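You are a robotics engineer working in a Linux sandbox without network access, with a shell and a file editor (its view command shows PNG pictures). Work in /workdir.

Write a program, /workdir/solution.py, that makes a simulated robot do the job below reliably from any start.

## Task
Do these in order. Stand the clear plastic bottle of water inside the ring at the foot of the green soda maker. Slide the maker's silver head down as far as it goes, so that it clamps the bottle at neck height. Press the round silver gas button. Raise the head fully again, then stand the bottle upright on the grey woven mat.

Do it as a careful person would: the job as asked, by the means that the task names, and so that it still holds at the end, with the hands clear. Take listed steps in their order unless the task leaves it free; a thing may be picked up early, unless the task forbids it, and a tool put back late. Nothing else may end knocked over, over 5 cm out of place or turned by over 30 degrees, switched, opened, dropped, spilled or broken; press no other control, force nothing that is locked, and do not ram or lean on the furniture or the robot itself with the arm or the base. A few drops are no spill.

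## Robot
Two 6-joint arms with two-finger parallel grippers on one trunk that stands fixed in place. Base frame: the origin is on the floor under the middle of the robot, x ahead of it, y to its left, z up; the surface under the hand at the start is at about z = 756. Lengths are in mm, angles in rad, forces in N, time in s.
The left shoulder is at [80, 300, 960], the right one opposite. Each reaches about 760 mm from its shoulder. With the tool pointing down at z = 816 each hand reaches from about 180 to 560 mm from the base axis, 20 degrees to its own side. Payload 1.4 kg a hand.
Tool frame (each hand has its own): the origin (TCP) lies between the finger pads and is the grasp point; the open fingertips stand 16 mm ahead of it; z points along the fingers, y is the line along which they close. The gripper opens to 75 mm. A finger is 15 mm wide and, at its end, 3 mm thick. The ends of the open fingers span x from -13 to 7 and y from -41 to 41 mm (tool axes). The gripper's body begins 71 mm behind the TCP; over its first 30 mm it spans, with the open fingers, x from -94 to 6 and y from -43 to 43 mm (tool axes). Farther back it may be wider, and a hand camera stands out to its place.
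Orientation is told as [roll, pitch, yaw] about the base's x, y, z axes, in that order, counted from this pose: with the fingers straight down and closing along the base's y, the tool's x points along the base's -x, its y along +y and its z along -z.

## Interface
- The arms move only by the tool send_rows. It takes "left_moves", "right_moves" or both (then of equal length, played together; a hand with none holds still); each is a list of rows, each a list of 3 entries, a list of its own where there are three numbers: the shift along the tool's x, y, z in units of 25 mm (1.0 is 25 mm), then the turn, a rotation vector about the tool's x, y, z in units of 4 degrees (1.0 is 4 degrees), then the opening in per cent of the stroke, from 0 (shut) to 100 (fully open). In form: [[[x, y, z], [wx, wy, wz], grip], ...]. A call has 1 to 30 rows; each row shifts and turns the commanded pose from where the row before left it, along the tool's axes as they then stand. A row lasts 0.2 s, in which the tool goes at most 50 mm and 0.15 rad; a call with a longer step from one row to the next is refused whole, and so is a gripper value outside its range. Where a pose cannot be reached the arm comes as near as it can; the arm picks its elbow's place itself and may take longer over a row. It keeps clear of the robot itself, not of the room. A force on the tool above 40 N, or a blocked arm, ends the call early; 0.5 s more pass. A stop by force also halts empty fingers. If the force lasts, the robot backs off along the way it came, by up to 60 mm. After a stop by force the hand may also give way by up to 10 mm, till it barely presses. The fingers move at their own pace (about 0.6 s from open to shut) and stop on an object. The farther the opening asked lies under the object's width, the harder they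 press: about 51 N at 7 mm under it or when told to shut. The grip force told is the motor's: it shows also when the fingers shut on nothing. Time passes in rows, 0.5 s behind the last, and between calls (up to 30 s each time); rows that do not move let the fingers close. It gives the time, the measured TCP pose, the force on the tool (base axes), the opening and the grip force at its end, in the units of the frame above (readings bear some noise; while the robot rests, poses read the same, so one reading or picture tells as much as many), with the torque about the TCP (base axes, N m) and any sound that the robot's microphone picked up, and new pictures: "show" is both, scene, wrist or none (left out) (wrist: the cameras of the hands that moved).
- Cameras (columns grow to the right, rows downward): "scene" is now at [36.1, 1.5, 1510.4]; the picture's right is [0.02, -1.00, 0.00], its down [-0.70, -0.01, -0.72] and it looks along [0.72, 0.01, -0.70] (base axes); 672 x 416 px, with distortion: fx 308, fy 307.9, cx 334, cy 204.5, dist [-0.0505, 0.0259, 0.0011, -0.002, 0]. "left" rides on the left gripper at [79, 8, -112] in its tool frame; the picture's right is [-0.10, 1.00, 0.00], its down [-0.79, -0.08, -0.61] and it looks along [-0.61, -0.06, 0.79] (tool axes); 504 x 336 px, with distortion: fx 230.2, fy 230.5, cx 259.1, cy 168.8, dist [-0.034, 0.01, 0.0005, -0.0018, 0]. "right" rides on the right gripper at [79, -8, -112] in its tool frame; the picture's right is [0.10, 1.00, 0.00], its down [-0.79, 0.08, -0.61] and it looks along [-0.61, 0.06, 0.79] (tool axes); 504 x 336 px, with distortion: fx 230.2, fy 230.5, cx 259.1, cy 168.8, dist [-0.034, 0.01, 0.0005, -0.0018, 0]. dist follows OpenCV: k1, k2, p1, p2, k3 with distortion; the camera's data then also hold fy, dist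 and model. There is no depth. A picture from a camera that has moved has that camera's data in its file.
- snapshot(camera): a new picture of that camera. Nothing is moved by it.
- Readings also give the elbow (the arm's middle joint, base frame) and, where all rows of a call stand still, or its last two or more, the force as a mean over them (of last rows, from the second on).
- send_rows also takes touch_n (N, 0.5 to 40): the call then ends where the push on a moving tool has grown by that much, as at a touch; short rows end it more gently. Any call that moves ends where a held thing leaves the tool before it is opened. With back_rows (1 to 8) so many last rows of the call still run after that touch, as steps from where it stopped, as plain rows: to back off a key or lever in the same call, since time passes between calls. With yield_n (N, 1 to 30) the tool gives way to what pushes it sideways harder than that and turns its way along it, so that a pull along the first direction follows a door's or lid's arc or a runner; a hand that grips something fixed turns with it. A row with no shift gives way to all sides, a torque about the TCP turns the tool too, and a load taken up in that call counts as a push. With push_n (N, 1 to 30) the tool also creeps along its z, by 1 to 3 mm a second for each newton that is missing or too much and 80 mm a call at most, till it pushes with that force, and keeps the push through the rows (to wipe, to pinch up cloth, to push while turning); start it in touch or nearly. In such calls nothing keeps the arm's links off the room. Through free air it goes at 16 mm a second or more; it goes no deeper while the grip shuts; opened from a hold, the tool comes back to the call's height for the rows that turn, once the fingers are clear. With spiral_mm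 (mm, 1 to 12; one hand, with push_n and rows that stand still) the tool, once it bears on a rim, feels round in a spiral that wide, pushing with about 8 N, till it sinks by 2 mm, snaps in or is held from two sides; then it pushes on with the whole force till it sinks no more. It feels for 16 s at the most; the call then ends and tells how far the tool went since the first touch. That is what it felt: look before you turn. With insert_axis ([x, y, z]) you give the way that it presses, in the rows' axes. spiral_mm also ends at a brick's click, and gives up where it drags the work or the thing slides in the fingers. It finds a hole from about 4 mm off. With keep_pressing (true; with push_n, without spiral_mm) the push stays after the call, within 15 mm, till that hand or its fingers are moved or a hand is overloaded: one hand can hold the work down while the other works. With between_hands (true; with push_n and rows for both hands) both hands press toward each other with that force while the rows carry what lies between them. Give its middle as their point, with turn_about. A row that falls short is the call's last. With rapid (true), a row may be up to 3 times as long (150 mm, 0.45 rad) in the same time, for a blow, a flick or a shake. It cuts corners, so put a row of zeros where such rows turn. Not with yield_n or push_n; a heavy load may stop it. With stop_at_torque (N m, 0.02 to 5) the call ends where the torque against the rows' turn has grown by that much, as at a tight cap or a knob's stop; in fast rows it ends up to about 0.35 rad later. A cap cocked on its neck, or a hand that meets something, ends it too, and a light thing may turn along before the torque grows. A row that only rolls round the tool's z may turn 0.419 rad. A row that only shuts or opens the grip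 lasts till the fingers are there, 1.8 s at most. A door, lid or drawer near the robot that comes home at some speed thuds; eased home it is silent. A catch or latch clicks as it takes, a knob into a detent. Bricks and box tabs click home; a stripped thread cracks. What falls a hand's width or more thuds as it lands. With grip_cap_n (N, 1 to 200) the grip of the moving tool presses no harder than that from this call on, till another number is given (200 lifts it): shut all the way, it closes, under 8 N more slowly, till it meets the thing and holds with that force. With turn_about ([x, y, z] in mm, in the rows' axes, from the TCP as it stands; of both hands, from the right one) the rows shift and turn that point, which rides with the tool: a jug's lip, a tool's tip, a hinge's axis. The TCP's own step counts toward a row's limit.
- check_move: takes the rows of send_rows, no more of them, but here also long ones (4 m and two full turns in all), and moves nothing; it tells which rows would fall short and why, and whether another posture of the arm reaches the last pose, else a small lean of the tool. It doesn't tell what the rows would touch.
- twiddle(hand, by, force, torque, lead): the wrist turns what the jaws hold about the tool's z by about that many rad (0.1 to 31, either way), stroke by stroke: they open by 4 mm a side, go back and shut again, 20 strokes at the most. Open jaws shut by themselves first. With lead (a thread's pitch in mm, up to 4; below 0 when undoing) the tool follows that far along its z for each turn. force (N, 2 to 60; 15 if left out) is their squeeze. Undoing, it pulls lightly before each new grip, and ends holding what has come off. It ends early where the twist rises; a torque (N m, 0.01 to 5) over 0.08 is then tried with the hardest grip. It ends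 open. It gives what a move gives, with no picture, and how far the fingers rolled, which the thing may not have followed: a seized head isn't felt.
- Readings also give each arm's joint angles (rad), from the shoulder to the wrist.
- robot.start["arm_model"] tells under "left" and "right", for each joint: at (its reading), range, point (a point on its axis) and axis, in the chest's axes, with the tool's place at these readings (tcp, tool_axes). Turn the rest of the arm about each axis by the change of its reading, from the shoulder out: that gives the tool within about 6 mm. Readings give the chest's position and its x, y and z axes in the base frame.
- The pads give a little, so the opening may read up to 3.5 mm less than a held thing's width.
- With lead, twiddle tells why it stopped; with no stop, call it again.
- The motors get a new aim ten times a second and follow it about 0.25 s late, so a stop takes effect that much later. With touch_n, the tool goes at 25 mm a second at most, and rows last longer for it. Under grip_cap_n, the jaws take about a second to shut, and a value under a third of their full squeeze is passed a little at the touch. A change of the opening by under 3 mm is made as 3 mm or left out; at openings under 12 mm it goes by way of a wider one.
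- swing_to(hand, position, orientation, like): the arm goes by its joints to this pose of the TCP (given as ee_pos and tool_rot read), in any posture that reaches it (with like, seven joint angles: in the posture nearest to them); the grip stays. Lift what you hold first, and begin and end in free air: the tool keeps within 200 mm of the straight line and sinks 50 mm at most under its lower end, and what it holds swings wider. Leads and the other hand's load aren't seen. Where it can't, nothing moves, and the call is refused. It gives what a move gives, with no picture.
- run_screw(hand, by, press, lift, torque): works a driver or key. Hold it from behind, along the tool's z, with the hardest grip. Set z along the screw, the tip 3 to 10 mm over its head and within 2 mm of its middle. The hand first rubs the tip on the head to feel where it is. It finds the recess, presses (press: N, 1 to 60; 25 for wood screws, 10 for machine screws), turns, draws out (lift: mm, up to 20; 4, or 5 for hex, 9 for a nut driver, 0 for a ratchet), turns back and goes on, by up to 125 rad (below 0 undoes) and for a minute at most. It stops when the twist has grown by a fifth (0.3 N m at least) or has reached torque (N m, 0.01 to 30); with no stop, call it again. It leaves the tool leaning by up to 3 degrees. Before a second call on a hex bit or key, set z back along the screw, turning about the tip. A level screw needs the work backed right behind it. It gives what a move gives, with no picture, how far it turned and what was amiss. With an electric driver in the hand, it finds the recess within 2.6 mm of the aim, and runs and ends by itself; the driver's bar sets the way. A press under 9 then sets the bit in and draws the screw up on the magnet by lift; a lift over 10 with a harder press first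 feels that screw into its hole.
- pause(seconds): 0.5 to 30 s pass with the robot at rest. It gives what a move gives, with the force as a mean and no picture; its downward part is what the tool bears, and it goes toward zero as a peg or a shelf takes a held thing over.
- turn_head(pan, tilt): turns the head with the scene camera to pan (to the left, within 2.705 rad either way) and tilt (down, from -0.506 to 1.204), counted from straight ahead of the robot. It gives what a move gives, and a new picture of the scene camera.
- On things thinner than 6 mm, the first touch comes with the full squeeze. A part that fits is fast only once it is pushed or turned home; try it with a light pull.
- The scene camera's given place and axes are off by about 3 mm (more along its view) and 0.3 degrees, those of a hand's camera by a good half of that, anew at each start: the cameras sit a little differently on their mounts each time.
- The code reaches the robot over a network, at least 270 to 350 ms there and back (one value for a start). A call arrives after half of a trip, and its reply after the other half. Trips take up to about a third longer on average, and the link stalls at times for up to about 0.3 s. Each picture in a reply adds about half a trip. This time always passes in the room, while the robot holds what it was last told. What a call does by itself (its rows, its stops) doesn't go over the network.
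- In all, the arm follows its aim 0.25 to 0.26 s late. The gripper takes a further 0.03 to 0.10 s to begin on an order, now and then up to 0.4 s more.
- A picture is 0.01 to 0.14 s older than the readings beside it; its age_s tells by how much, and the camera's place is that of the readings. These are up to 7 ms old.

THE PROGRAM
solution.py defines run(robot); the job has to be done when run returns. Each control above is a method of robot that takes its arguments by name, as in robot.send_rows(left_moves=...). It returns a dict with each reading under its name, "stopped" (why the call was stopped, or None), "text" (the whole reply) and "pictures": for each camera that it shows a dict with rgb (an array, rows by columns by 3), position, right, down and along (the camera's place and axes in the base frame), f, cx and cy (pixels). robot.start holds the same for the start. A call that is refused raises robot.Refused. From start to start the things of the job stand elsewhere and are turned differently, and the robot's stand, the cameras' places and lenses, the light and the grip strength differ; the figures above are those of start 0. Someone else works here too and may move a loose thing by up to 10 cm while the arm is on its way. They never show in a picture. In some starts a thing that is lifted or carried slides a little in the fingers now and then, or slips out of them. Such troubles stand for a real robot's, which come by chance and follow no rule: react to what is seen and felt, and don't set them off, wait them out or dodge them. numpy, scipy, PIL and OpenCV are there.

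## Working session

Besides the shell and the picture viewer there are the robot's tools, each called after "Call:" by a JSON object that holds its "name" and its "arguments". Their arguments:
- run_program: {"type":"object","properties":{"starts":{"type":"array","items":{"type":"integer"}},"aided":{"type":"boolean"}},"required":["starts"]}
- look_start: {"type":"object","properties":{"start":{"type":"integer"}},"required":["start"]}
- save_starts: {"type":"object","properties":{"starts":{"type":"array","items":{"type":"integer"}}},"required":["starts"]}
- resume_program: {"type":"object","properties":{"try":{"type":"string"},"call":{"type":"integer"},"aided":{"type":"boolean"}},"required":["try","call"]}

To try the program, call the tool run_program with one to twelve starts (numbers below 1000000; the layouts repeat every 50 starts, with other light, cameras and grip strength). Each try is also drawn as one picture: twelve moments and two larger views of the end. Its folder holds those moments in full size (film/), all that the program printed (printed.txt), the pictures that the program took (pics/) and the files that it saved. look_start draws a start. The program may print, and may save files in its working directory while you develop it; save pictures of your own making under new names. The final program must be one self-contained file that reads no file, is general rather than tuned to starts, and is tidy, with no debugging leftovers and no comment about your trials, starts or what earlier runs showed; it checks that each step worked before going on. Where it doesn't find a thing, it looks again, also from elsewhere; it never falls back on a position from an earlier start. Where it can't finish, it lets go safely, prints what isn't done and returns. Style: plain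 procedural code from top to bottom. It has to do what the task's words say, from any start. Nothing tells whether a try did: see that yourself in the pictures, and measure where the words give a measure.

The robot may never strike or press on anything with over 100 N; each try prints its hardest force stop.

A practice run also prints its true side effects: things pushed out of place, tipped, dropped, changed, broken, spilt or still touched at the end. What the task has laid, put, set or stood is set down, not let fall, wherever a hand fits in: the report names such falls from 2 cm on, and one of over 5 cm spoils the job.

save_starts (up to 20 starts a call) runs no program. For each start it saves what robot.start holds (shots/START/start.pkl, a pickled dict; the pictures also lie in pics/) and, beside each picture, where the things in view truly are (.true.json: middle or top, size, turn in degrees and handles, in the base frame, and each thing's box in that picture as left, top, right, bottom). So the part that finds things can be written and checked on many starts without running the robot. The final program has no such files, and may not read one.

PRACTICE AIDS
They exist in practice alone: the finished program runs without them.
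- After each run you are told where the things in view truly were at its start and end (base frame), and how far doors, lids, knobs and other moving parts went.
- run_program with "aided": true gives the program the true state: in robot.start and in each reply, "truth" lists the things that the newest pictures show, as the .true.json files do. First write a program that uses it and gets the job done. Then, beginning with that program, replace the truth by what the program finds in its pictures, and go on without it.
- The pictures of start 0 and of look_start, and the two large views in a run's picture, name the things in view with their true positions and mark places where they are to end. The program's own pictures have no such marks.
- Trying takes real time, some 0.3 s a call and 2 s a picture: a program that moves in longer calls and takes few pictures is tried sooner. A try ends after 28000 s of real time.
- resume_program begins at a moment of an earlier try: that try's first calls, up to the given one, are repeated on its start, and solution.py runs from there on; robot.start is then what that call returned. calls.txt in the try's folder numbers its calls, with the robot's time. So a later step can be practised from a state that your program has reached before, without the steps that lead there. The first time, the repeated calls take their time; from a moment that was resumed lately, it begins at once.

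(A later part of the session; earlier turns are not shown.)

Call:
{"name": "run_program", "arguments": {"starts": [51,52,54,55,56,57,58,59,60,61,62,63], "aided": true}}

```text
start 51: the program ran to its end; ended at 81 s after 40 calls; force stops 0; side effects: none; picture: runs/019_start51/film.png
truly, at the start (base frame, mm): soda bottle middle [464.0, -247.0, 869.0], turned -9.0 degrees; soda maker bottle seat top [512.0, -120.0, 777.0], turned -90.0 degrees; soda maker head middle [525.0, -120.0, 1084.0], slid to 0.8 (shut 0.0, open 58.0); soda maker gas button middle [630.0, -120.0, 1151.0], slid to -0.0 (shut 0.0, open 3.0); woven table mat middle [505.0, 210.0, 758.0], its own corners [[665.0, 452.0, 758.0], [334.0, 438.0, 760.0], [351.0, -23.0, 758.0], [682.0, -9.0, 759.0]], 100% lying open; soda maker middle [565.0, -120.0, 952.0], turned -90.0 degrees
truly, at the end (base frame, mm): soda bottle middle [464.0, -247.0, 869.0], turned -9.0 degrees; soda maker bottle seat top [511.0, -118.0, 777.0], turned -91.0 degrees; soda maker head middle [524.0, -118.0, 1084.0], slid to 0.0 (shut 0.0, open 58.0); soda maker gas button middle [629.0, -119.0, 1151.0], slid to -0.0 (shut 0.0, open 3.0); woven table mat middle [505.0, 210.0, 758.0], its own corners [[665.0, 452.0, 758.0], [334.0, 438.0, 760.0], [351.0, -23.0, 758.0], [682.0, -9.0, 759.0]], 100% lying open; soda maker middle [564.0, -119.0, 952.0], turned -91.0 degrees
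truly, parts that move: soda maker head slides from 0 (shut) to 58 (open) mm: 0.8 at the start, 0 to 58 on the way, 0 at the end; soda maker gas button slides from 0 (shut) to 3 (open) mm: -0 at the start, -0 to -0 on the way, -0 at the end
Done: the water is fizzed and the bottle stands on the mat.

start 52: the program ran to its end; ended at 95 s after 44 calls; force stops 0; side effects: none; picture: runs/019_start52/film.png
truly, at the start (base frame, mm): soda bottle middle [386.0, -144.0, 869.0], turned 102.0 degrees; soda maker bottle seat top [512.0, -70.0, 777.0], turned -90.0 degrees; soda maker head middle [525.0, -70.0, 1084.0], slid to 0.8 (shut 0.0, open 58.0); soda maker gas button middle [630.0, -70.0, 1151.0], slid to -0.0 (shut 0.0, open 3.0); woven table mat middle [505.0, 260.0, 758.0], its own corners [[665.0, 502.0, 758.0], [334.0, 488.0, 760.0], [351.0, 27.0, 758.0], [682.0, 41.0, 759.0]], 100% lying open; soda maker middle [565.0, -70.0, 952.0], turned -90.0 degrees
truly, at the end (base frame, mm): soda bottle middle [386.0, -144.0, 869.0], turned 102.0 degrees; soda maker bottle seat top [507.0, -79.0, 777.0], turned -87.0 degrees; soda maker head middle [520.0, -78.0, 1084.0], slid to 0.0 (shut 0.0, open 58.0); soda maker gas button middle [625.0, -72.0, 1151.0], slid to -0.0 (shut 0.0, open 3.0); woven table mat middle [505.0, 260.0, 758.0], its own corners [[665.0, 502.0, 758.0], [334.0, 488.0, 760.0], [351.0, 27.0, 758.0], [682.0, 41.0, 759.0]], 100% lying open; soda maker middle [560.0, -76.0, 952.0], turned -87.0 degrees
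truly, parts that move: soda maker head slides from 0 (shut) to 58 (open) mm: 0.8 at the start, 0 to 58 on the way, 0 at the end; soda maker gas button slides from 0 (shut) to 3 (open) mm: -0 at the start, -0 to -0 on the way, -0 at the end
Done: the water is fizzed and the bottle stands on the mat.

start 54: the program ran to its end; ended at 98 s after 45 calls; force stops 0; side effects: none; picture: runs/019_start54/film.png
truly, at the start (base frame, mm): soda bottle middle [451.0, -257.0, 869.0], turned -144.0 degrees; soda maker bottle seat top [512.0, -120.0, 777.0], turned -90.0 degrees; soda maker head middle [525.0, -120.0, 1084.0], slid to 0.8 (shut 0.0, open 58.0); soda maker gas button middle [630.0, -120.0, 1151.0], slid to -0.0 (shut 0.0, open 3.0); woven table mat middle [505.0, 210.0, 758.0], its own corners [[665.0, 452.0, 758.0], [334.0, 438.0, 760.0], [351.0, -23.0, 758.0], [682.0, -9.0, 759.0]], 100% lying open; soda maker middle [565.0, -120.0, 952.0], turned -90.0 degrees
truly, at the end (base frame, mm): soda bottle middle [451.0, -257.0, 869.0], turned -144.0 degrees; soda maker bottle seat top [508.0, -123.0, 777.0], turned -89.0 degrees; soda maker head middle [521.0, -123.0, 1084.0], slid to 0.4 (shut 0.0, open 58.0); soda maker gas button middle [626.0, -121.0, 1151.0], slid to -0.0 (shut 0.0, open 3.0); woven table mat middle [505.0, 210.0, 758.0], its own corners [[665.0, 452.0, 758.0], [334.0, 438.0, 760.0], [351.0, -23.0, 758.0], [682.0, -9.0, 759.0]], 100% lying open; soda maker middle [561.0, -122.0, 952.0], turned -89.0 degrees
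truly, parts that move: soda maker head slides from 0 (shut) to 58 (open) mm: 0.8 at the start, 0 to 58 on the way, 0.4 at the end; soda maker gas button slides from 0 (shut) to 3 (open) mm: -0 at the start, -0 to -0 on the way, -0 at the end
Done: the water is fizzed and the bottle stands on the mat.

start 55: the program ran to its end; ended at 145 s after 60 calls; force stops 0; side effects: soda tipped; soda was pushed out of place; picture: runs/019_start55/film.png
truly, at the start (base frame, mm): soda bottle middle [376.0, -157.0, 869.0], turned 177.0 degrees; soda maker bottle seat top [512.0, -70.0, 777.0], turned -90.0 degrees; soda maker head middle [525.0, -70.0, 1084.0], slid to 0.8 (shut 0.0, open 58.0); soda maker gas button middle [630.0, -70.0, 1151.0], slid to -0.0 (shut 0.0, open 3.0); woven table mat middle [505.0, 260.0, 758.0], its own corners [[665.0, 502.0, 758.0], [334.0, 488.0, 760.0], [351.0, 27.0, 758.0], [682.0, 41.0, 759.0]], 100% lying open; soda maker middle [565.0, -70.0, 952.0], turned -90.0 degrees
truly, at the end (base frame, mm): soda bottle middle [376.0, -157.0, 869.0], turned 177.0 degrees; soda maker bottle seat top [474.0, -74.0, 925.0], turned -115.0 degrees; soda maker head middle [705.0, -181.0, 907.0], slid to 52.0 (shut 0.0, open 58.0); woven table mat middle [505.0, 260.0, 758.0], its own corners [[665.0, 502.0, 758.0], [334.0, 488.0, 760.0], [351.0, 27.0, 758.0], [682.0, 41.0, 759.0]], 100% lying open
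truly, parts that move: soda maker head slides from 0 (shut) to 58 (open) mm: 0.8 at the start, 0.8 to 58 on the way, 52 at the end; soda maker gas button slides from 0 (shut) to 3 (open) mm: -0 at the start, -0 to -0 on the way, -0 at the end
Trouble, trying to raise the head: the soda maker is not in sight
Trouble, trying to raise the head: the soda maker is not in sight
Not done: raise the head

start 56: the program ran to its end; ended at 92 s after 43 calls; force stops 0; side effects: none; picture: runs/019_start56/film.png
truly, at the start (base frame, mm): soda bottle middle [418.0, -278.0, 869.0], turned 65.0 degrees; soda maker bottle seat top [512.0, -70.0, 777.0], turned -90.0 degrees; soda maker head middle [525.0, -70.0, 1084.0], slid to 0.8 (shut 0.0, open 58.0); soda maker gas button middle [630.0, -70.0, 1151.0], slid to -0.0 (shut 0.0, open 3.0); woven table mat middle [505.0, 260.0, 758.0], its own corners [[665.0, 502.0, 758.0], [334.0, 488.0, 760.0], [351.0, 27.0, 758.0], [682.0, 41.0, 759.0]], 100% lying open; soda maker middle [565.0, -70.0, 952.0], turned -90.0 degrees
truly, at the end (base frame, mm): soda bottle middle [417.0, -280.0, 869.0], turned 65.0 degrees; soda maker bottle seat top [509.0, -67.0, 777.0], turned -91.0 degrees; soda maker head middle [522.0, -68.0, 1084.0], slid to 0.0 (shut 0.0, open 58.0); soda maker gas button middle [627.0, -70.0, 1151.0], slid to -0.0 (shut 0.0, open 3.0); woven table mat middle [505.0, 260.0, 758.0], its own corners [[665.0, 502.0, 758.0], [334.0, 488.0, 760.0], [351.0, 27.0, 758.0], [682.0, 41.0, 759.0]], 100% lying open; soda maker middle [562.0, -68.0, 952.0], turned -91.0 degrees
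truly, parts that move: soda maker head slides from 0 (shut) to 58 (open) mm: 0.8 at the start, 0 to 58 on the way, 0 at the end; soda maker gas button slides from 0 (shut) to 3 (open) mm: -0 at the start, -0 to -0 on the way, -0 at the end
Done: the water is fizzed and the bottle stands on the mat.

start 57: the program ran to its end; ended at 81 s after 41 calls; force stops 0; side effects: none; picture: runs/019_start57/film.png
truly, at the start (base frame, mm): soda bottle middle [475.0, -296.0, 869.0], turned 93.0 degrees; soda maker bottle seat top [512.0, -70.0, 777.0], turned -90.0 degrees; soda maker head middle [525.0, -70.0, 1084.0], slid to 0.8 (shut 0.0, open 58.0); soda maker gas button middle [630.0, -70.0, 1151.0], slid to -0.0 (shut 0.0, open 3.0); woven table mat middle [505.0, 260.0, 758.0], its own corners [[665.0, 502.0, 758.0], [334.0, 488.0, 760.0], [351.0, 27.0, 758.0], [682.0, 41.0, 759.0]], 100% lying open; soda maker middle [565.0, -70.0, 952.0], turned -90.0 degrees
truly, at the end (base frame, mm): soda bottle middle [475.0, -296.0, 869.0], turned 93.0 degrees; soda maker bottle seat top [510.0, -72.0, 777.0], turned -89.0 degrees; soda maker head middle [523.0, -72.0, 1084.0], slid to 0.0 (shut 0.0, open 58.0); soda maker gas button middle [628.0, -70.0, 1151.0], slid to -0.0 (shut 0.0, open 3.0); woven table mat middle [505.0, 260.0, 758.0], its own corners [[665.0, 502.0, 758.0], [334.0, 488.0, 760.0], [351.0, 27.0, 758.0], [682.0, 41.0, 759.0]], 100% lying open; soda maker middle [563.0, -71.0, 952.0], turned -89.0 degrees
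truly, parts that move: soda maker head slides from 0 (shut) to 58 (open) mm: 0.8 at the start, 0 to 58 on the way, 0 at the end; soda maker gas button slides from 0 (shut) to 3 (open) mm: -0 at the start, -0 to -0 on the way, -0 at the end
Done: the water is fizzed and the bottle stands on the mat.

start 58: the program ran to its end; ended at 100 s after 47 calls; force stops 0; side effects: none; picture: runs/019_start58/film.png
truly, at the start (base frame, mm): soda bottle middle [384.0, -243.0, 869.0], turned 112.0 degrees; soda maker bottle seat top [512.0, -20.0, 777.0], turned -90.0 degrees; soda maker head middle [525.0, -20.0, 1084.0], slid to 0.8 (shut 0.0, open 58.0); soda maker gas button middle [630.0, -20.0, 1151.0], slid to -0.0 (shut 0.0, open 3.0); woven table mat middle [505.0, 310.0, 758.0], its own corners [[665.0, 552.0, 758.0], [334.0, 538.0, 760.0], [351.0, 77.0, 758.0], [682.0, 91.0, 759.0]], 100% lying open; soda maker middle [565.0, -20.0, 952.0], turned -90.0 degrees
truly, at the end (base frame, mm): soda bottle middle [384.0, -243.0, 869.0], turned 112.0 degrees; soda maker bottle seat top [508.0, -29.0, 777.0], turned -87.0 degrees; soda maker head middle [520.0, -28.0, 1084.0], slid to 0.4 (shut 0.0, open 58.0); soda maker gas button middle [625.0, -22.0, 1151.0], slid to -0.0 (shut 0.0, open 3.0); woven table mat middle [505.0, 310.0, 758.0], its own corners [[665.0, 552.0, 758.0], [334.0, 538.0, 760.0], [351.0, 77.0, 758.0], [682.0, 91.0, 759.0]], 100% lying open; soda maker middle [560.0, -26.0, 952.0], turned -87.0 degrees
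truly, parts that move: soda maker head slides from 0 (shut) to 58 (open) mm: 0.8 at the start, 0 to 58 on the way, 0.4 at the end; soda maker gas button slides from 0 (shut) to 3 (open) mm: -0 at the start, -0 to -0 on the way, -0 at the end
Done: the water is fizzed and the bottle stands on the mat.

start 59: the program ran to its end; ended at 149 s after 72 calls; force stops 0; side effects: none; picture: runs/019_start59/film.png
truly, at the start (base frame, mm): soda bottle middle [450.0, -309.0, 869.0], turned 179.0 degrees; soda maker bottle seat top [562.0, -70.0, 777.0], turned -90.0 degrees; soda maker head middle [575.0, -70.0, 1084.0], slid to 0.8 (shut 0.0, open 58.0); soda maker gas button middle [680.0, -70.0, 1151.0], slid to -0.0 (shut 0.0, open 3.0); woven table mat middle [555.0, 260.0, 758.0], its own corners [[715.0, 502.0, 758.0], [384.0, 488.0, 760.0], [401.0, 27.0, 758.0], [732.0, 41.0, 759.0]], 100% lying open
truly, at the end (base frame, mm): soda bottle middle [450.0, -309.0, 869.0], turned 179.0 degrees; soda maker bottle seat top [525.0, -42.0, 777.0], turned -98.0 degrees; soda maker head middle [538.0, -44.0, 1084.0], slid to 0.0 (shut 0.0, open 58.0); soda maker gas button middle [642.0, -58.0, 1151.0], slid to -0.0 (shut 0.0, open 3.0); woven table mat middle [555.0, 260.0, 758.0], its own corners [[715.0, 502.0, 758.0], [384.0, 488.0, 760.0], [401.0, 27.0, 758.0], [732.0, 41.0, 759.0]], 100% lying open; soda maker middle [577.0, -49.0, 952.0], turned -98.0 degrees
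truly, parts that move: soda maker head slides from 0 (shut) to 58 (open) mm: 0.8 at the start, 0 to 58 on the way, 0 at the end; soda maker gas button slides from 0 (shut) to 3 (open) mm: -0 at the start, -0 to -0 on the way, -0 at the end
Trouble, trying to raise the head: the head is not all the way up
Done: the water is fizzed and the bottle stands on the mat.

start 60: the program ran to its end; ended at 127 s after 63 calls; force stops 0; side effects: none; picture: runs/019_start60/film.png
truly, at the start (base frame, mm): soda bottle middle [465.0, -213.0, 869.0], turned 12.0 degrees; soda maker bottle seat top [512.0, -20.0, 777.0], turned -90.0 degrees; soda maker head middle [525.0, -20.0, 1084.0], slid to 0.8 (shut 0.0, open 58.0); soda maker gas button middle [630.0, -20.0, 1151.0], slid to -0.0 (shut 0.0, open 3.0); woven table mat middle [505.0, 310.0, 758.0], its own corners [[665.0, 552.0, 758.0], [334.0, 538.0, 760.0], [351.0, 77.0, 758.0], [682.0, 91.0, 759.0]], 100% lying open; soda maker middle [565.0, -20.0, 952.0], turned -90.0 degrees
truly, at the end (base frame, mm): soda bottle middle [466.0, -212.0, 869.0], turned 12.0 degrees; soda maker bottle seat top [506.0, 0.0, 777.0], turned -97.0 degrees; soda maker head middle [519.0, -2.0, 1084.0], slid to 0.0 (shut 0.0, open 58.0); soda maker gas button middle [624.0, -15.0, 1151.0], slid to -0.0 (shut 0.0, open 3.0); woven table mat middle [505.0, 310.0, 758.0], its own corners [[665.0, 552.0, 758.0], [334.0, 538.0, 760.0], [351.0, 77.0, 758.0], [682.0, 91.0, 759.0]], 100% lying open; soda maker middle [559.0, -7.0, 952.0], turned -97.0 degrees
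truly, parts that move: soda maker head slides from 0 (shut) to 58 (open) mm: 0.8 at the start, 0 to 58 on the way, 0 at the end; soda maker gas button slides from 0 (shut) to 3 (open) mm: -0 at the start, -0 to -0 on the way, -0 at the end
Trouble, trying to raise the head: the head is not all the way up
Done: the water is fizzed and the bottle stands on the mat.

start 61: the program ran to its end; ended at 78 s after 39 calls; force stops 0; side effects: none; picture: runs/019_start61/film.png
truly, at the start (base frame, mm): soda bottle middle [528.0, -300.0, 869.0], turned 173.0 degrees; soda maker bottle seat top [562.0, -120.0, 777.0], turned -90.0 degrees; soda maker head middle [575.0, -120.0, 1084.0], slid to 0.8 (shut 0.0, open 58.0); soda maker gas button middle [680.0, -120.0, 1151.0], slid to -0.0 (shut 0.0, open 3.0); woven table mat middle [555.0, 210.0, 758.0], its own corners [[715.0, 452.0, 758.0], [384.0, 438.0, 760.0], [401.0, -23.0, 758.0], [732.0, -9.0, 759.0]], 100% lying open
truly, at the end (base frame, mm): soda bottle middle [528.0, -300.0, 869.0], turned 173.0 degrees; soda maker bottle seat top [560.0, -123.0, 777.0], turned -89.0 degrees; soda maker head middle [573.0, -123.0, 1084.0], slid to 0.1 (shut 0.0, open 58.0); soda maker gas button middle [678.0, -121.0, 1151.0], slid to -0.0 (shut 0.0, open 3.0); woven table mat middle [555.0, 210.0, 758.0], its own corners [[715.0, 452.0, 758.0], [384.0, 438.0, 760.0], [401.0, -23.0, 758.0], [732.0, -9.0, 759.0]], 100% lying open; soda maker middle [613.0, -122.0, 952.0], turned -89.0 degrees
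truly, parts that move: soda maker head slides from 0 (shut) to 58 (open) mm: 0.8 at the start, 0 to 58 on the way, 0.1 at the end; soda maker gas button slides from 0 (shut) to 3 (open) mm: -0 at the start, -0 to -0 on the way, -0 at the end
Done: the water is fizzed and the bottle stands on the mat.

start 62: the program ran to its end; ended at 123 s after 55 calls; force stops 0; side effects: soda was pushed out of place; picture: runs/019_start62/film.png
truly, at the start (base frame, mm): soda bottle middle [488.0, -217.0, 869.0], turned -88.0 degrees; soda maker bottle seat top [562.0, -70.0, 777.0], turned -90.0 degrees; soda maker head middle [575.0, -70.0, 1084.0], slid to 0.8 (shut 0.0, open 58.0); soda maker gas button middle [680.0, -70.0, 1151.0], slid to -0.0 (shut 0.0, open 3.0); woven table mat middle [555.0, 260.0, 758.0], its own corners [[715.0, 502.0, 758.0], [384.0, 488.0, 760.0], [401.0, 27.0, 758.0], [732.0, 41.0, 759.0]], 100% lying open; soda maker middle [615.0, -70.0, 952.0], turned -90.0 degrees
truly, at the end (base frame, mm): soda bottle middle [488.0, -219.0, 869.0], turned -88.0 degrees; soda maker bottle seat top [463.0, -119.0, 777.0], turned -77.0 degrees; soda maker head middle [475.0, -115.0, 1084.0], slid to 0.0 (shut 0.0, open 58.0); soda maker gas button middle [577.0, -91.0, 1151.0], slid to -0.0 (shut 0.0, open 3.0); woven table mat middle [555.0, 260.0, 758.0], its own corners [[715.0, 502.0, 758.0], [384.0, 488.0, 760.0], [401.0, 27.0, 758.0], [732.0, 41.0, 759.0]], 100% lying open; soda maker middle [514.0, -106.0, 952.0], turned -77.0 degrees
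truly, parts that move: soda maker head slides from 0 (shut) to 58 (open) mm: 0.8 at the start, -0 to 58 on the way, 0 at the end; soda maker gas button slides from 0 (shut) to 3 (open) mm: -0 at the start, -0 to -0 on the way, -0 at the end
Done: the water is fizzed and the bottle stands on the mat.

start 63: the program ran to its end; ended at 142 s after 58 calls; force stops 0; side effects: soda tipped; soda was pushed out of place; picture: runs/019_start63/film.png
truly, at the start (base frame, mm): soda bottle middle [402.0, -261.0, 869.0], turned -151.0 degrees; soda maker bottle seat top [512.0, -70.0, 777.0], turned -90.0 degrees; soda maker head middle [525.0, -70.0, 1084.0], slid to 0.8 (shut 0.0, open 58.0); soda maker gas button middle [630.0, -70.0, 1151.0], slid to -0.0 (shut 0.0, open 3.0); woven table mat middle [505.0, 260.0, 758.0], its own corners [[665.0, 502.0, 758.0], [334.0, 488.0, 760.0], [351.0, 27.0, 758.0], [682.0, 41.0, 759.0]], 100% lying open; soda maker middle [565.0, -70.0, 952.0], turned -90.0 degrees
truly, at the end (base frame, mm): soda bottle middle [401.0, -263.0, 869.0], turned -151.0 degrees; soda maker bottle seat top [462.0, -137.0, 925.0], turned -69.0 degrees; soda maker head middle [748.0, -25.0, 906.0], slid to -0.0 (shut 0.0, open 58.0); woven table mat middle [505.0, 260.0, 758.0], its own corners [[665.0, 502.0, 758.0], [334.0, 488.0, 760.0], [351.0, 27.0, 758.0], [682.0, 41.0, 759.0]], 100% lying open
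truly, parts that move: soda maker head slides from 0 (shut) to 58 (open) mm: 0.8 at the start, -0 to 58 on the way, -0 at the end; soda maker gas button slides from 0 (shut) to 3 (open) mm: -0 at the start, -0 to -0 on the way, -0 at the end
Trouble, trying to raise the head: the soda maker is not in sight
Trouble, trying to raise the head: the soda maker is not in sight
Not done: raise the head
```

```bash
cd /workdir; for s in 51 52 54 55 56 57 58 59 60 61 62 63; do echo == $s; python dev/rl.py 19 $s push,maker | sed 's/stopped in row \([0-9]*\).*dq/BLOCK\1 dq/; s/stop=None//; s/clicked=False//' | awk '/maker/{print "   ",$0; next}{printf "%s ",$0; print ""}' | cut -c1-150 | sed 's/push R//'; done
```

```text
== 51
    10 17s maker maker=[ 505.3 -119.7]/0.1/0 score=0.46 drop=0.23 |TRUE [512.0, -120.0, 777.0] 0.0 0.8
18 36s  [ 515. -120. 1090.] force=11 gone=25.34   dq=-62.38 
19 39s  [ 512. -121. 1065.] force=11 gone=51.04 clicked=True  dq=-62.38 
    23 45s maker maker=[ 505.5 -119.7]/0.1/56 score=0.45 drop=56.27 |TRUE [512.0, -120.0, 777.0] 0.0 58.0
    24 45s maker maker=[ 505.6 -119.7]/0.1/56 score=0.45 drop=56.48 |TRUE [512.0, -120.0, 777.0] 0.0 58.0
34 66s  [ 538. -148. 1046.] force=15 gone=3.00   dq=-83.20 
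35 70s  [ 539. -149. 1050.] force=17 gone=7.50   dq=-94.29 
36 73s  [ 538. -149. 1072.] force=19 gone=28.80   dq=-105.38 
37 76s  [ 535. -149. 1093.] force=19 gone=50.60 clicked=True  dq=-105.38 
    40 80s maker maker=[ 504.4 -117.5]/-0.8/0 score=0.45 drop=-0.53 |TRUE [511.0, -118.0, 777.0] -1.0 0.0
== 52
    10 17s maker maker=[504.7 -70.7]/0.1/0 score=0.45 drop=-0.36 |TRUE [512.0, -70.0, 777.0] 0.0 0.8
18 36s push L [ 516.  -70. 1116.] force=11 gone=-0.17   dq=-78.89 
19 39s push L [ 516.  -70. 1116.] force=13 gone=0.23   dq=-93.23 
20 42s push L [ 515.  -70. 1076.] force=15 gone=39.63   dq=-107.58 
21 45s push L [ 514.  -70. 1060.] force=15 gone=55.63 clicked=True  dq=-107.58 
    25 51s maker maker=[504.3 -70. ]/-0.2/55 score=0.45 drop=55.09 |TRUE [512.0, -70.0, 777.0] 0.0 58.0
    26 51s maker maker=[504.6 -70. ]/-0.2/55 score=0.44 drop=55.42 |TRUE [512.0, -70.0, 777.0] 0.0 58.0
36 73s push L [ 537.  -42. 1047.] force=15 gone=2.96   dq=-105.23 
37 76s push L [ 535.  -43. 1048.] force=17 gone=4.26   dq=-119.26 
38 79s push L [ 535.  -42. 1048.] force=19 gone=3.76   dq=-133.29 
39 83s push L [ 535.  -42. 1063.] force=21 gone=18.86   dq=-147.32 
40 87s push L [ 534.  -41. 1088.] force=21 gone=44.46   dq=-147.32 
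41 90s push L [ 533.  -41. 1103.] force=21 gone=59.66 clicked=True  dq=-147.32 
    44 94s maker maker=[500.5 -78.5]/3.0/0 score=0.44 drop=0.17 |TRUE [507.0, -79.0, 777.0] 3.0 0.0
== 54
    10 17s maker maker=[ 512.6 -115.3]/0.7/0 score=0.53 drop=-0.17 |TRUE [512.0, -120.0, 777.0] 0.0 0.8
18 36s push L [ 524. -118. 1118.] force=11 gone=-1.85   dq=-82.33 
19 39s push L [ 526. -114. 1118.] force=13 gone=-1.75   dq=-97.30 
20 43s push L [ 524. -116. 1118.] force=15 gone=-1.85   dq=-112.27 
21 46s push L [ 522. -113. 1078.] force=17 gone=38.35 clicked=True  dq=-127.24 
    25 51s maker maker=[ 512.9 -114.6]/0.3/57 score=0.53 drop=56.69 |TRUE [512.0, -120.0, 777.0] 0.0 58.0
    26 51s maker maker=[ 513.  -114.6]/0.3/57 score=0.53 drop=56.70 |TRUE [512.0, -120.0, 777.0] 0.0 58.0
37 75s push L [ 546.  -84. 1047.] force=15 gone=4.48   dq=-109.45 
38 78s push L [ 546.  -84. 1047.] force=17 gone=4.78   dq=-124.04 
39 81s push L [ 546.  -84. 1048.] force=19 gone=5.18   dq=-138.64 
40 85s push L [ 544.  -87. 1048.] force=21 gone=5.48   dq=-153.23 
41 89s push L [ 544.  -86. 1049.] force=23 gone=6.38   dq=-167.82 
42 93s push L [ 542.  -85. 1090.] force=25 gone=47.18 clicked=True  dq=-182.42 
    45 97s maker maker=[ 508.5 -118.1]/1.7/0 score=0.53 drop=-0.78 |TRUE [508.0, -123.0, 777.0] 1.0 0.4
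== 55
    10 18s maker maker=[514.3 -72.5]/-0.0/0 score=0.54 drop=0.16 |TRUE [512.0, -70.0, 777.0] 0.0 0.8
20 38s  [ 527.  -74. 1118.] force=11 gone=-2.36   dq=-68.49 
21 41s  [ 526.  -72. 1118.] force=13 gone=-1.86   dq=-80.94 
22 45s  [ 526.  -73. 1118.] force=15 gone=-1.86   dq=-93.39 
23 48s  [ 526.  -73. 1118.] force=17 gone=-2.06   dq=-105.85 
24 51s  [ 523.  -74. 1118.] force=19 gone=-2.56   dq=-118.30 
25 55s  [ 525.  -73. 1118.] force=21 gone=-2.36   dq=-130.75 
26 59s  [ 524.  -76. 1089.] force=23 gone=26.74   dq=-143.20 
27 62s  [ 522.  -76. 1067.] force=23 gone=49.14 clicked=True  dq=-143.20 
    31 68s maker maker=[514.4 -72.5]/-0.0/58 score=0.52 drop=57.66 |TRUE [512.0, -70.0, 777.0] 0.0 58.0
    32 68s maker maker=[514.4 -72.6]/-0.0/58 score=0.52 drop=57.81 |TRUE [512.0, -70.0, 777.0] 0.0 58.0
42 91s  [ 548. -104. 1042.] force=15 gone=0.99   dq=-94.46 
43 94s  [ 548. -104. 1043.] force=17 gone=1.19   dq=-107.06 
44 97s  [ 548. -103. 1043.] force=19 gone=1.79   dq=-119.65 
45 101s  [ 546. -101. 1043.] force=21 gone=1.29   dq=-132.25 
46 104s  [ 541.  -98. 1043.] force=23 gone=1.79   dq=-144.84 
47 109s  [ 542.  -99. 1062.] force=25 gone=20.99   dq=-157.44 
48 113s  [ 547. -103. 1064.] force=25 gone=22.49   dq=-157.44 
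49 117s  [ 553. -108. 1068.] force=27 gone=26.49   dq=-170.03 
50 121s  [ 546. -100. 1093.] force=29 gone=51.89   dq=-182.63 
51 125s  [ 544. -101. 1122.] force=29 gone=80.29   dq=-182.63 
52 129s  [ 543. -100. 1148.] force=29 gone=106.99   dq=-182.63 
    55 134s maker maker=None score=0.11 drop=-17.72 |TRUE [474.0, -74.0, 925.0] -25.0 52.0
    60 144s maker maker=None score=0.11 drop=-34.53 |TRUE [474.0, -74.0, 925.0] -25.0 52.0
== 56
    10 18s maker maker=[512.9 -74.3]/0.0/0 score=0.41 drop=0.02 |TRUE [512.0, -70.0, 777.0] 0.0 0.8
18 36s  [ 525.  -75. 1119.] force=11 gone=-3.12   dq=-68.19 
19 39s  [ 524.  -74. 1119.] force=13 gone=-2.72   dq=-80.59 
20 42s  [ 519.  -77. 1083.] force=15 gone=32.58   dq=-92.99 
21 45s  [ 521.  -75. 1064.] force=15 gone=52.28 clicked=True  dq=-92.99 
    25 51s maker maker=[511.3 -75.1]/0.5/56 score=0.40 drop=55.94 |TRUE [512.0, -70.0, 777.0] 0.0 58.0
    26 51s maker maker=[510.5 -75.2]/0.5/56 score=0.40 drop=55.55 |TRUE [512.0, -70.0, 777.0] 0.0 58.0
36 73s  [ 543. -104. 1046.] force=15 gone=1.98   dq=-93.33 
37 76s  [ 543. -105. 1046.] force=17 gone=2.48   dq=-105.78 
38 80s  [ 543. -104. 1046.] force=19 gone=2.68   dq=-118.22 
39 83s  [ 541. -104. 1072.] force=21 gone=28.58   dq=-130.67 
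40 87s  [ 541. -105. 1098.] force=21 gone=54.48 clicked=True  dq=-130.67 
    43 91s maker maker=[508.6 -70.9]/-1.0/0 score=0.41 drop=-0.07 |TRUE [509.0, -67.0, 777.0] -1.0 0.0
== 57
    10 17s maker maker=[514.8 -66.2]/0.8/0 score=0.50 drop=-0.04 |TRUE [512.0, -70.0, 777.0] 0.0 0.8
18 36s push L [ 526.  -67. 1119.] force=11 gone=-2.60   dq=-77.36 
19 38s push L [ 521.  -63. 1076.] force=13 gone=40.10 clicked=True  dq=-91.42 
    23 44s maker maker=[515.  -65.3]/0.2/57 score=0.49 drop=57.14 |TRUE [512.0, -70.0, 777.0] 0.0 58.0
    24 44s maker maker=[515.  -65.3]/0.2/57 score=0.49 drop=57.07 |TRUE [512.0, -70.0, 777.0] 0.0 58.0
35 66s push L [ 547.  -37. 1042.] force=15 gone=0.16   dq=-104.60 
36 70s push L [ 547.  -38. 1043.] force=17 gone=1.16   dq=-118.54 
37 73s push L [ 546.  -36. 1063.] force=19 gone=20.56   dq=-132.49 
38 77s push L [ 544.  -36. 1093.] force=19 gone=50.56 clicked=True  dq=-132.49 
    41 81s maker maker=[513.8 -67.5]/1.1/0 score=0.51 drop=0.35 |TRUE [510.0, -72.0, 777.0] 1.0 0.0
== 58
    10 18s maker maker=[513.8 -17.6]/0.3/0 score=0.48 drop=-0.12 |TRUE [512.0, -20.0, 777.0] 0.0 0.8
20 39s push L [ 524.  -17. 1116.] force=11 gone=-0.08   dq=-74.26 
21 42s push L [ 523.  -16. 1116.] force=13 gone=-0.28   dq=-87.76 
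22 45s push L [ 522.  -16. 1091.] force=15 gone=25.32   dq=-101.26 
23 48s push L [ 521.  -14. 1061.] force=15 gone=55.02 clicked=True  dq=-101.26 
    27 54s maker maker=[513.7 -17.7]/0.2/56 score=0.51 drop=55.74 |TRUE [512.0, -20.0, 777.0] 0.0 58.0
    28 54s maker maker=[513.7 -17.7]/0.3/56 score=0.50 drop=55.82 |TRUE [512.0, -20.0, 777.0] 0.0 58.0
39 78s push L [ 545.   11. 1044.] force=15 gone=0.57   dq=-99.10 
40 81s push L [ 545.   11. 1044.] force=17 gone=0.67   dq=-112.32 
41 84s push L [ 545.   10. 1045.] force=19 gone=1.37   dq=-125.53 
42 88s push L [ 545.   11. 1045.] force=21 gone=1.87   dq=-138.74 
43 92s push L [ 544.    8. 1066.] force=23 gone=22.77   dq=-151.96 
44 95s push L [ 544.    7. 1088.] force=23 gone=44.77 clicked=True  dq=-151.96 
    47 99s maker maker=[510.1 -25.4]/2.9/0 score=0.47 drop=0.25 |TRUE [508.0, -29.0, 777.0] 3.0 0.4
== 59
    10 17s maker maker=[573.3 -69.3]/1.0/0 score=0.53 drop=-0.06 |TRUE [562.0, -70.0, 777.0] 0.0 0.8
20 38s push L [ 586.  -69. 1117.] force=11 gone=-0.65   dq=-86.00 
21 41s push L [ 586.  -70. 1116.] force=13 gone=-0.15   dq=-101.64 
22 44s push L [ 586.  -70. 1117.] force=15 gone=-0.75   dq=-117.27 
23 47s push L [ 587.  -69. 1117.] force=17 gone=-0.65   dq=-132.91 
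24 50s push L [ 583.  -69. 1092.] force=19 gone=23.65   dq=-148.54 
25 54s push L [ 581.  -67. 1065.] force=19 gone=51.05 clicked=True  dq=-148.54 
    29 60s maker maker=[574.2 -69.2]/0.9/57 score=0.55 drop=56.80 |TRUE [562.0, -70.0, 777.0] 0.0 58.0
    30 60s maker maker=[574.2 -69.2]/0.9/57 score=0.55 drop=56.80 |TRUE [562.0, -70.0, 777.0] 0.0 58.0
41 83s push L [ 607.  -42. 1043.] force=15 gone=0.52   dq=-117.10 
42 86s push L [ 606.  -41. 1043.] force=17 gone=0.52   dq=-132.71 
43 89s push L [ 607.  -41. 1044.] force=19 gone=1.32   dq=-148.32 
44 93s push L [ 607.  -42. 1043.] force=21 gone=1.02   dq=-163.93 
45 95s push L [ 609.  -39. 1038.] force=23 gone=-4.08  stop=BLOCK8 dq=-180.14 
46 98s push L [ 596.  -38. 1047.] force=25 gone=4.32  stop=BLOCK9 dq=-191.96 
47 100s push L [ 598.  -36. 1069.] force=27 gone=26.22  stop=BLOCK9 dq=-207.23 
48 103s push L [ 592.  -35. 1076.] force=27 gone=33.92  stop=BLOCK8 dq=-205.57 
49 105s push L [ 595.  -35. 1102.] force=29 gone=59.72 clicked=True stop=BLOCK8 dq=-221.60 
    52 109s maker maker=[535.3 -40.4]/-7.2/31 score=0.22 drop=31.07 |TRUE [525.0, -42.0, 777.0] -8.0 0.2
    57 119s maker maker=[535.4 -40.4]/-7.2/0 score=0.53 drop=-0.59 |TRUE [525.0, -42.0, 777.0] -8.0 0.2
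69 144s push L [ 571.  -16. 1098.] force=15 gone=-0.81   dq=-109.18 
    72 148s maker maker=[535.5 -40.2]/-7.3/0 score=0.54 drop=-1.14 |TRUE [525.0, -42.0, 777.0] -8.0 0.0
== 60
    10 18s maker maker=[508.7 -16.9]/0.4/2 score=0.46 drop=2.45 |TRUE [512.0, -20.0, 777.0] 0.0 0.8
18 37s  [ 516.  -21. 1085.] force=11 gone=28.95   dq=-72.02 
19 40s  [ 514.  -19. 1061.] force=11 gone=52.95 clicked=True  dq=-72.02 
    23 46s maker maker=[509.3 -17. ]/0.4/58 score=0.47 drop=59.04 |TRUE [512.0, -20.0, 777.0] 0.0 58.0
    24 46s maker maker=[509.2 -17.2]/0.4/58 score=0.48 drop=59.69 |TRUE [512.0, -20.0, 777.0] 0.0 58.0
37 72s  [ 542.  -45. 1042.] force=15 gone=0.40   dq=-97.83 
38 76s  [ 543.  -46. 1042.] force=17 gone=0.40   dq=-110.87 
39 79s  [ 541.  -46. 1053.] force=19 gone=11.30   dq=-123.91 
40 82s  [ 541.  -45. 1076.] force=21 gone=34.90 clicked=True  dq=-136.96 
    43 86s maker maker=[505.7   1.2]/-6.1/6 score=0.34 drop=6.03 |TRUE [506.0, 0.0, 777.0] -7.0 0.6
    48 96s maker maker=[504.8   2.4]/-6.4/5 score=0.46 drop=4.83 |TRUE [506.0, 0.0, 777.0] -7.0 0.6
60 123s push L [ 541.   28. 1097.] force=15 gone=2.35   dq=-97.70 
    63 127s maker maker=[504.9   2.3]/-6.4/4 score=0.47 drop=3.80 |TRUE [506.0, 0.0, 777.0] -7.0 0.0
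== 61
    10 18s maker maker=[ 562.6 -121.9]/0.4/0 score=0.51 drop=-0.13 |TRUE [562.0, -120.0, 777.0] 0.0 0.8
18 37s push L [ 571. -119. 1072.] force=11 gone=43.78 clicked=True  dq=-88.01 
    22 42s maker maker=[ 562.2 -122.1]/0.4/56 score=0.50 drop=56.03 |TRUE [562.0, -120.0, 777.0] 0.0 58.0
    23 42s maker maker=[ 562.2 -122.1]/0.5/56 score=0.51 drop=56.35 |TRUE [562.0, -120.0, 777.0] 0.0 58.0
34 67s push L [ 595.  -94. 1045.] force=15 gone=1.86   dq=-118.34 
35 70s push L [ 593.  -92. 1081.] force=17 gone=37.96   dq=-134.12 
36 73s push L [ 593.  -93. 1098.] force=17 gone=54.76 clicked=True  dq=-134.12 
    39 78s maker maker=[ 560.8 -125.2]/1.5/0 score=0.53 drop=-1.55 |TRUE [560.0, -123.0, 777.0] 1.0 0.1
== 62
    10 17s maker maker=[563.5 -68.3]/0.6/0 score=0.53 drop=-0.14 |TRUE [562.0, -70.0, 777.0] 0.0 0.8
18 35s  [ 575.  -67. 1117.] force=11 gone=-1.36   dq=-73.49 
19 38s  [ 574.  -66. 1118.] force=13 gone=-1.66   dq=-86.85 
20 42s  [ 574.  -67. 1117.] force=15 gone=-1.36   dq=-100.22 
21 45s  [ 573.  -67. 1117.] force=17 gone=-1.36   dq=-113.58 
22 48s  [ 574.  -68. 1118.] force=19 gone=-1.66   dq=-126.94 
23 52s  [ 570.  -70. 1080.] force=21 gone=36.34 clicked=True  dq=-140.30 
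    27 57s maker maker=[563.4 -68.6]/0.7/56 score=0.54 drop=56.41 |TRUE [562.0, -70.0, 777.0] 0.0 58.0
    28 57s maker maker=[563.5 -68.6]/0.7/57 score=0.54 drop=56.73 |TRUE [562.0, -70.0, 777.0] 0.0 58.0
41 82s  [ 596.  -96. 1044.] force=15 gone=1.52   dq=-99.10 
42 85s  [ 596.  -96. 1045.] force=17 gone=2.02   dq=-112.31 
43 88s  [ 596.  -96. 1044.] force=19 gone=1.82   dq=-125.53 
44 92s  [ 596.  -95. 1044.] force=21 gone=1.92   dq=-138.74 
45 96s  [ 596.  -95. 1044.] force=23 gone=1.72   dq=-151.95 
46 100s  [ 594.  -95. 1045.] force=25 gone=2.02   dq=-165.17 
47 104s  [ 593.  -95. 1045.] force=27 gone=2.32   dq=-178.38 
48 108s  [ 589.  -95. 1044.] force=29 gone=1.72   dq=-191.59 
49 111s  [ 591.  -97. 1051.] force=31 gone=8.92  stop=BLOCK10 dq=-202.66 
50 113s  [ 598. -101. 1061.] force=33 gone=18.92  stop=BLOCK9 dq=-218.45 
51 116s  [ 595.  -99. 1072.] force=35 gone=29.72  stop=BLOCK8 dq=-230.66 
52 119s  [ 572.  -97. 1113.] force=36 gone=70.62 clicked=True stop=BLOCK12 dq=-226.75 
    55 123s maker maker=[ 463.4 -116.7]/14.1/0 score=0.10 drop=-27.79 |TRUE [463.0, -119.0, 777.0] 13.0 0.0
== 63
    10 18s maker maker=[514.  -73.1]/0.8/0 score=0.47 drop=0.11 |TRUE [512.0, -70.0, 777.0] 0.0 0.8
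18 37s  [ 524.  -72. 1115.] force=11 gone=0.65   dq=-67.76 
19 40s  [ 524.  -71. 1115.] force=13 gone=1.25   dq=-80.08 
20 43s  [ 525.  -72. 1115.] force=15 gone=1.25   dq=-92.41 
21 46s  [ 525.  -71. 1115.] force=17 gone=1.15   dq=-104.73 
22 49s  [ 524.  -71. 1115.] force=19 gone=1.05   dq=-117.05 
23 53s  [ 522.  -75. 1081.] force=21 gone=34.85   dq=-129.37 
24 57s  [ 520.  -73. 1060.] force=21 gone=56.35 clicked=True  dq=-129.37 
    28 63s maker maker=[513.8 -72.8]/0.7/57 score=0.45 drop=56.68 |TRUE [512.0, -70.0, 777.0] 0.0 58.0
    29 63s maker maker=[513.5 -72.4]/0.5/56 score=0.46 drop=56.48 |TRUE [512.0, -70.0, 777.0] 0.0 58.0
40 86s  [ 548. -101. 1045.] force=15 gone=1.98   dq=-90.78 
41 90s  [ 547. -100. 1045.] force=17 gone=2.28   dq=-102.88 
42 93s  [ 547. -100. 1045.] force=19 gone=1.88   dq=-114.99 
43 96s  [ 547. -100. 1045.] force=21 gone=1.98   dq=-127.09 
44 100s  [ 545.  -98. 1045.] force=23 gone=2.08   dq=-139.20 
45 104s  [ 544.  -99. 1045.] force=25 gone=2.08   dq=-151.30 
46 108s  [ 539. -100. 1049.] force=27 gone=6.38   dq=-163.40 
47 112s  [ 543. -102. 1056.] force=29 gone=13.68   dq=-175.51 
48 117s  [ 548. -100. 1073.] force=31 gone=30.08   dq=-187.61 
49 121s  [ 542. -100. 1112.] force=31 gone=68.78   dq=-187.61 
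50 126s  [ 545. -101. 1135.] force=31 gone=92.28 clicked=True  dq=-187.61 
    53 130s maker maker=None score=0.05 drop=-17.73 |TRUE [462.0, -137.0, 925.0] 21.0 -0.0
    58 141s maker maker=None score=0.05 drop=-16.52 |TRUE [462.0, -137.0, 925.0] 21.0 -0.0
```

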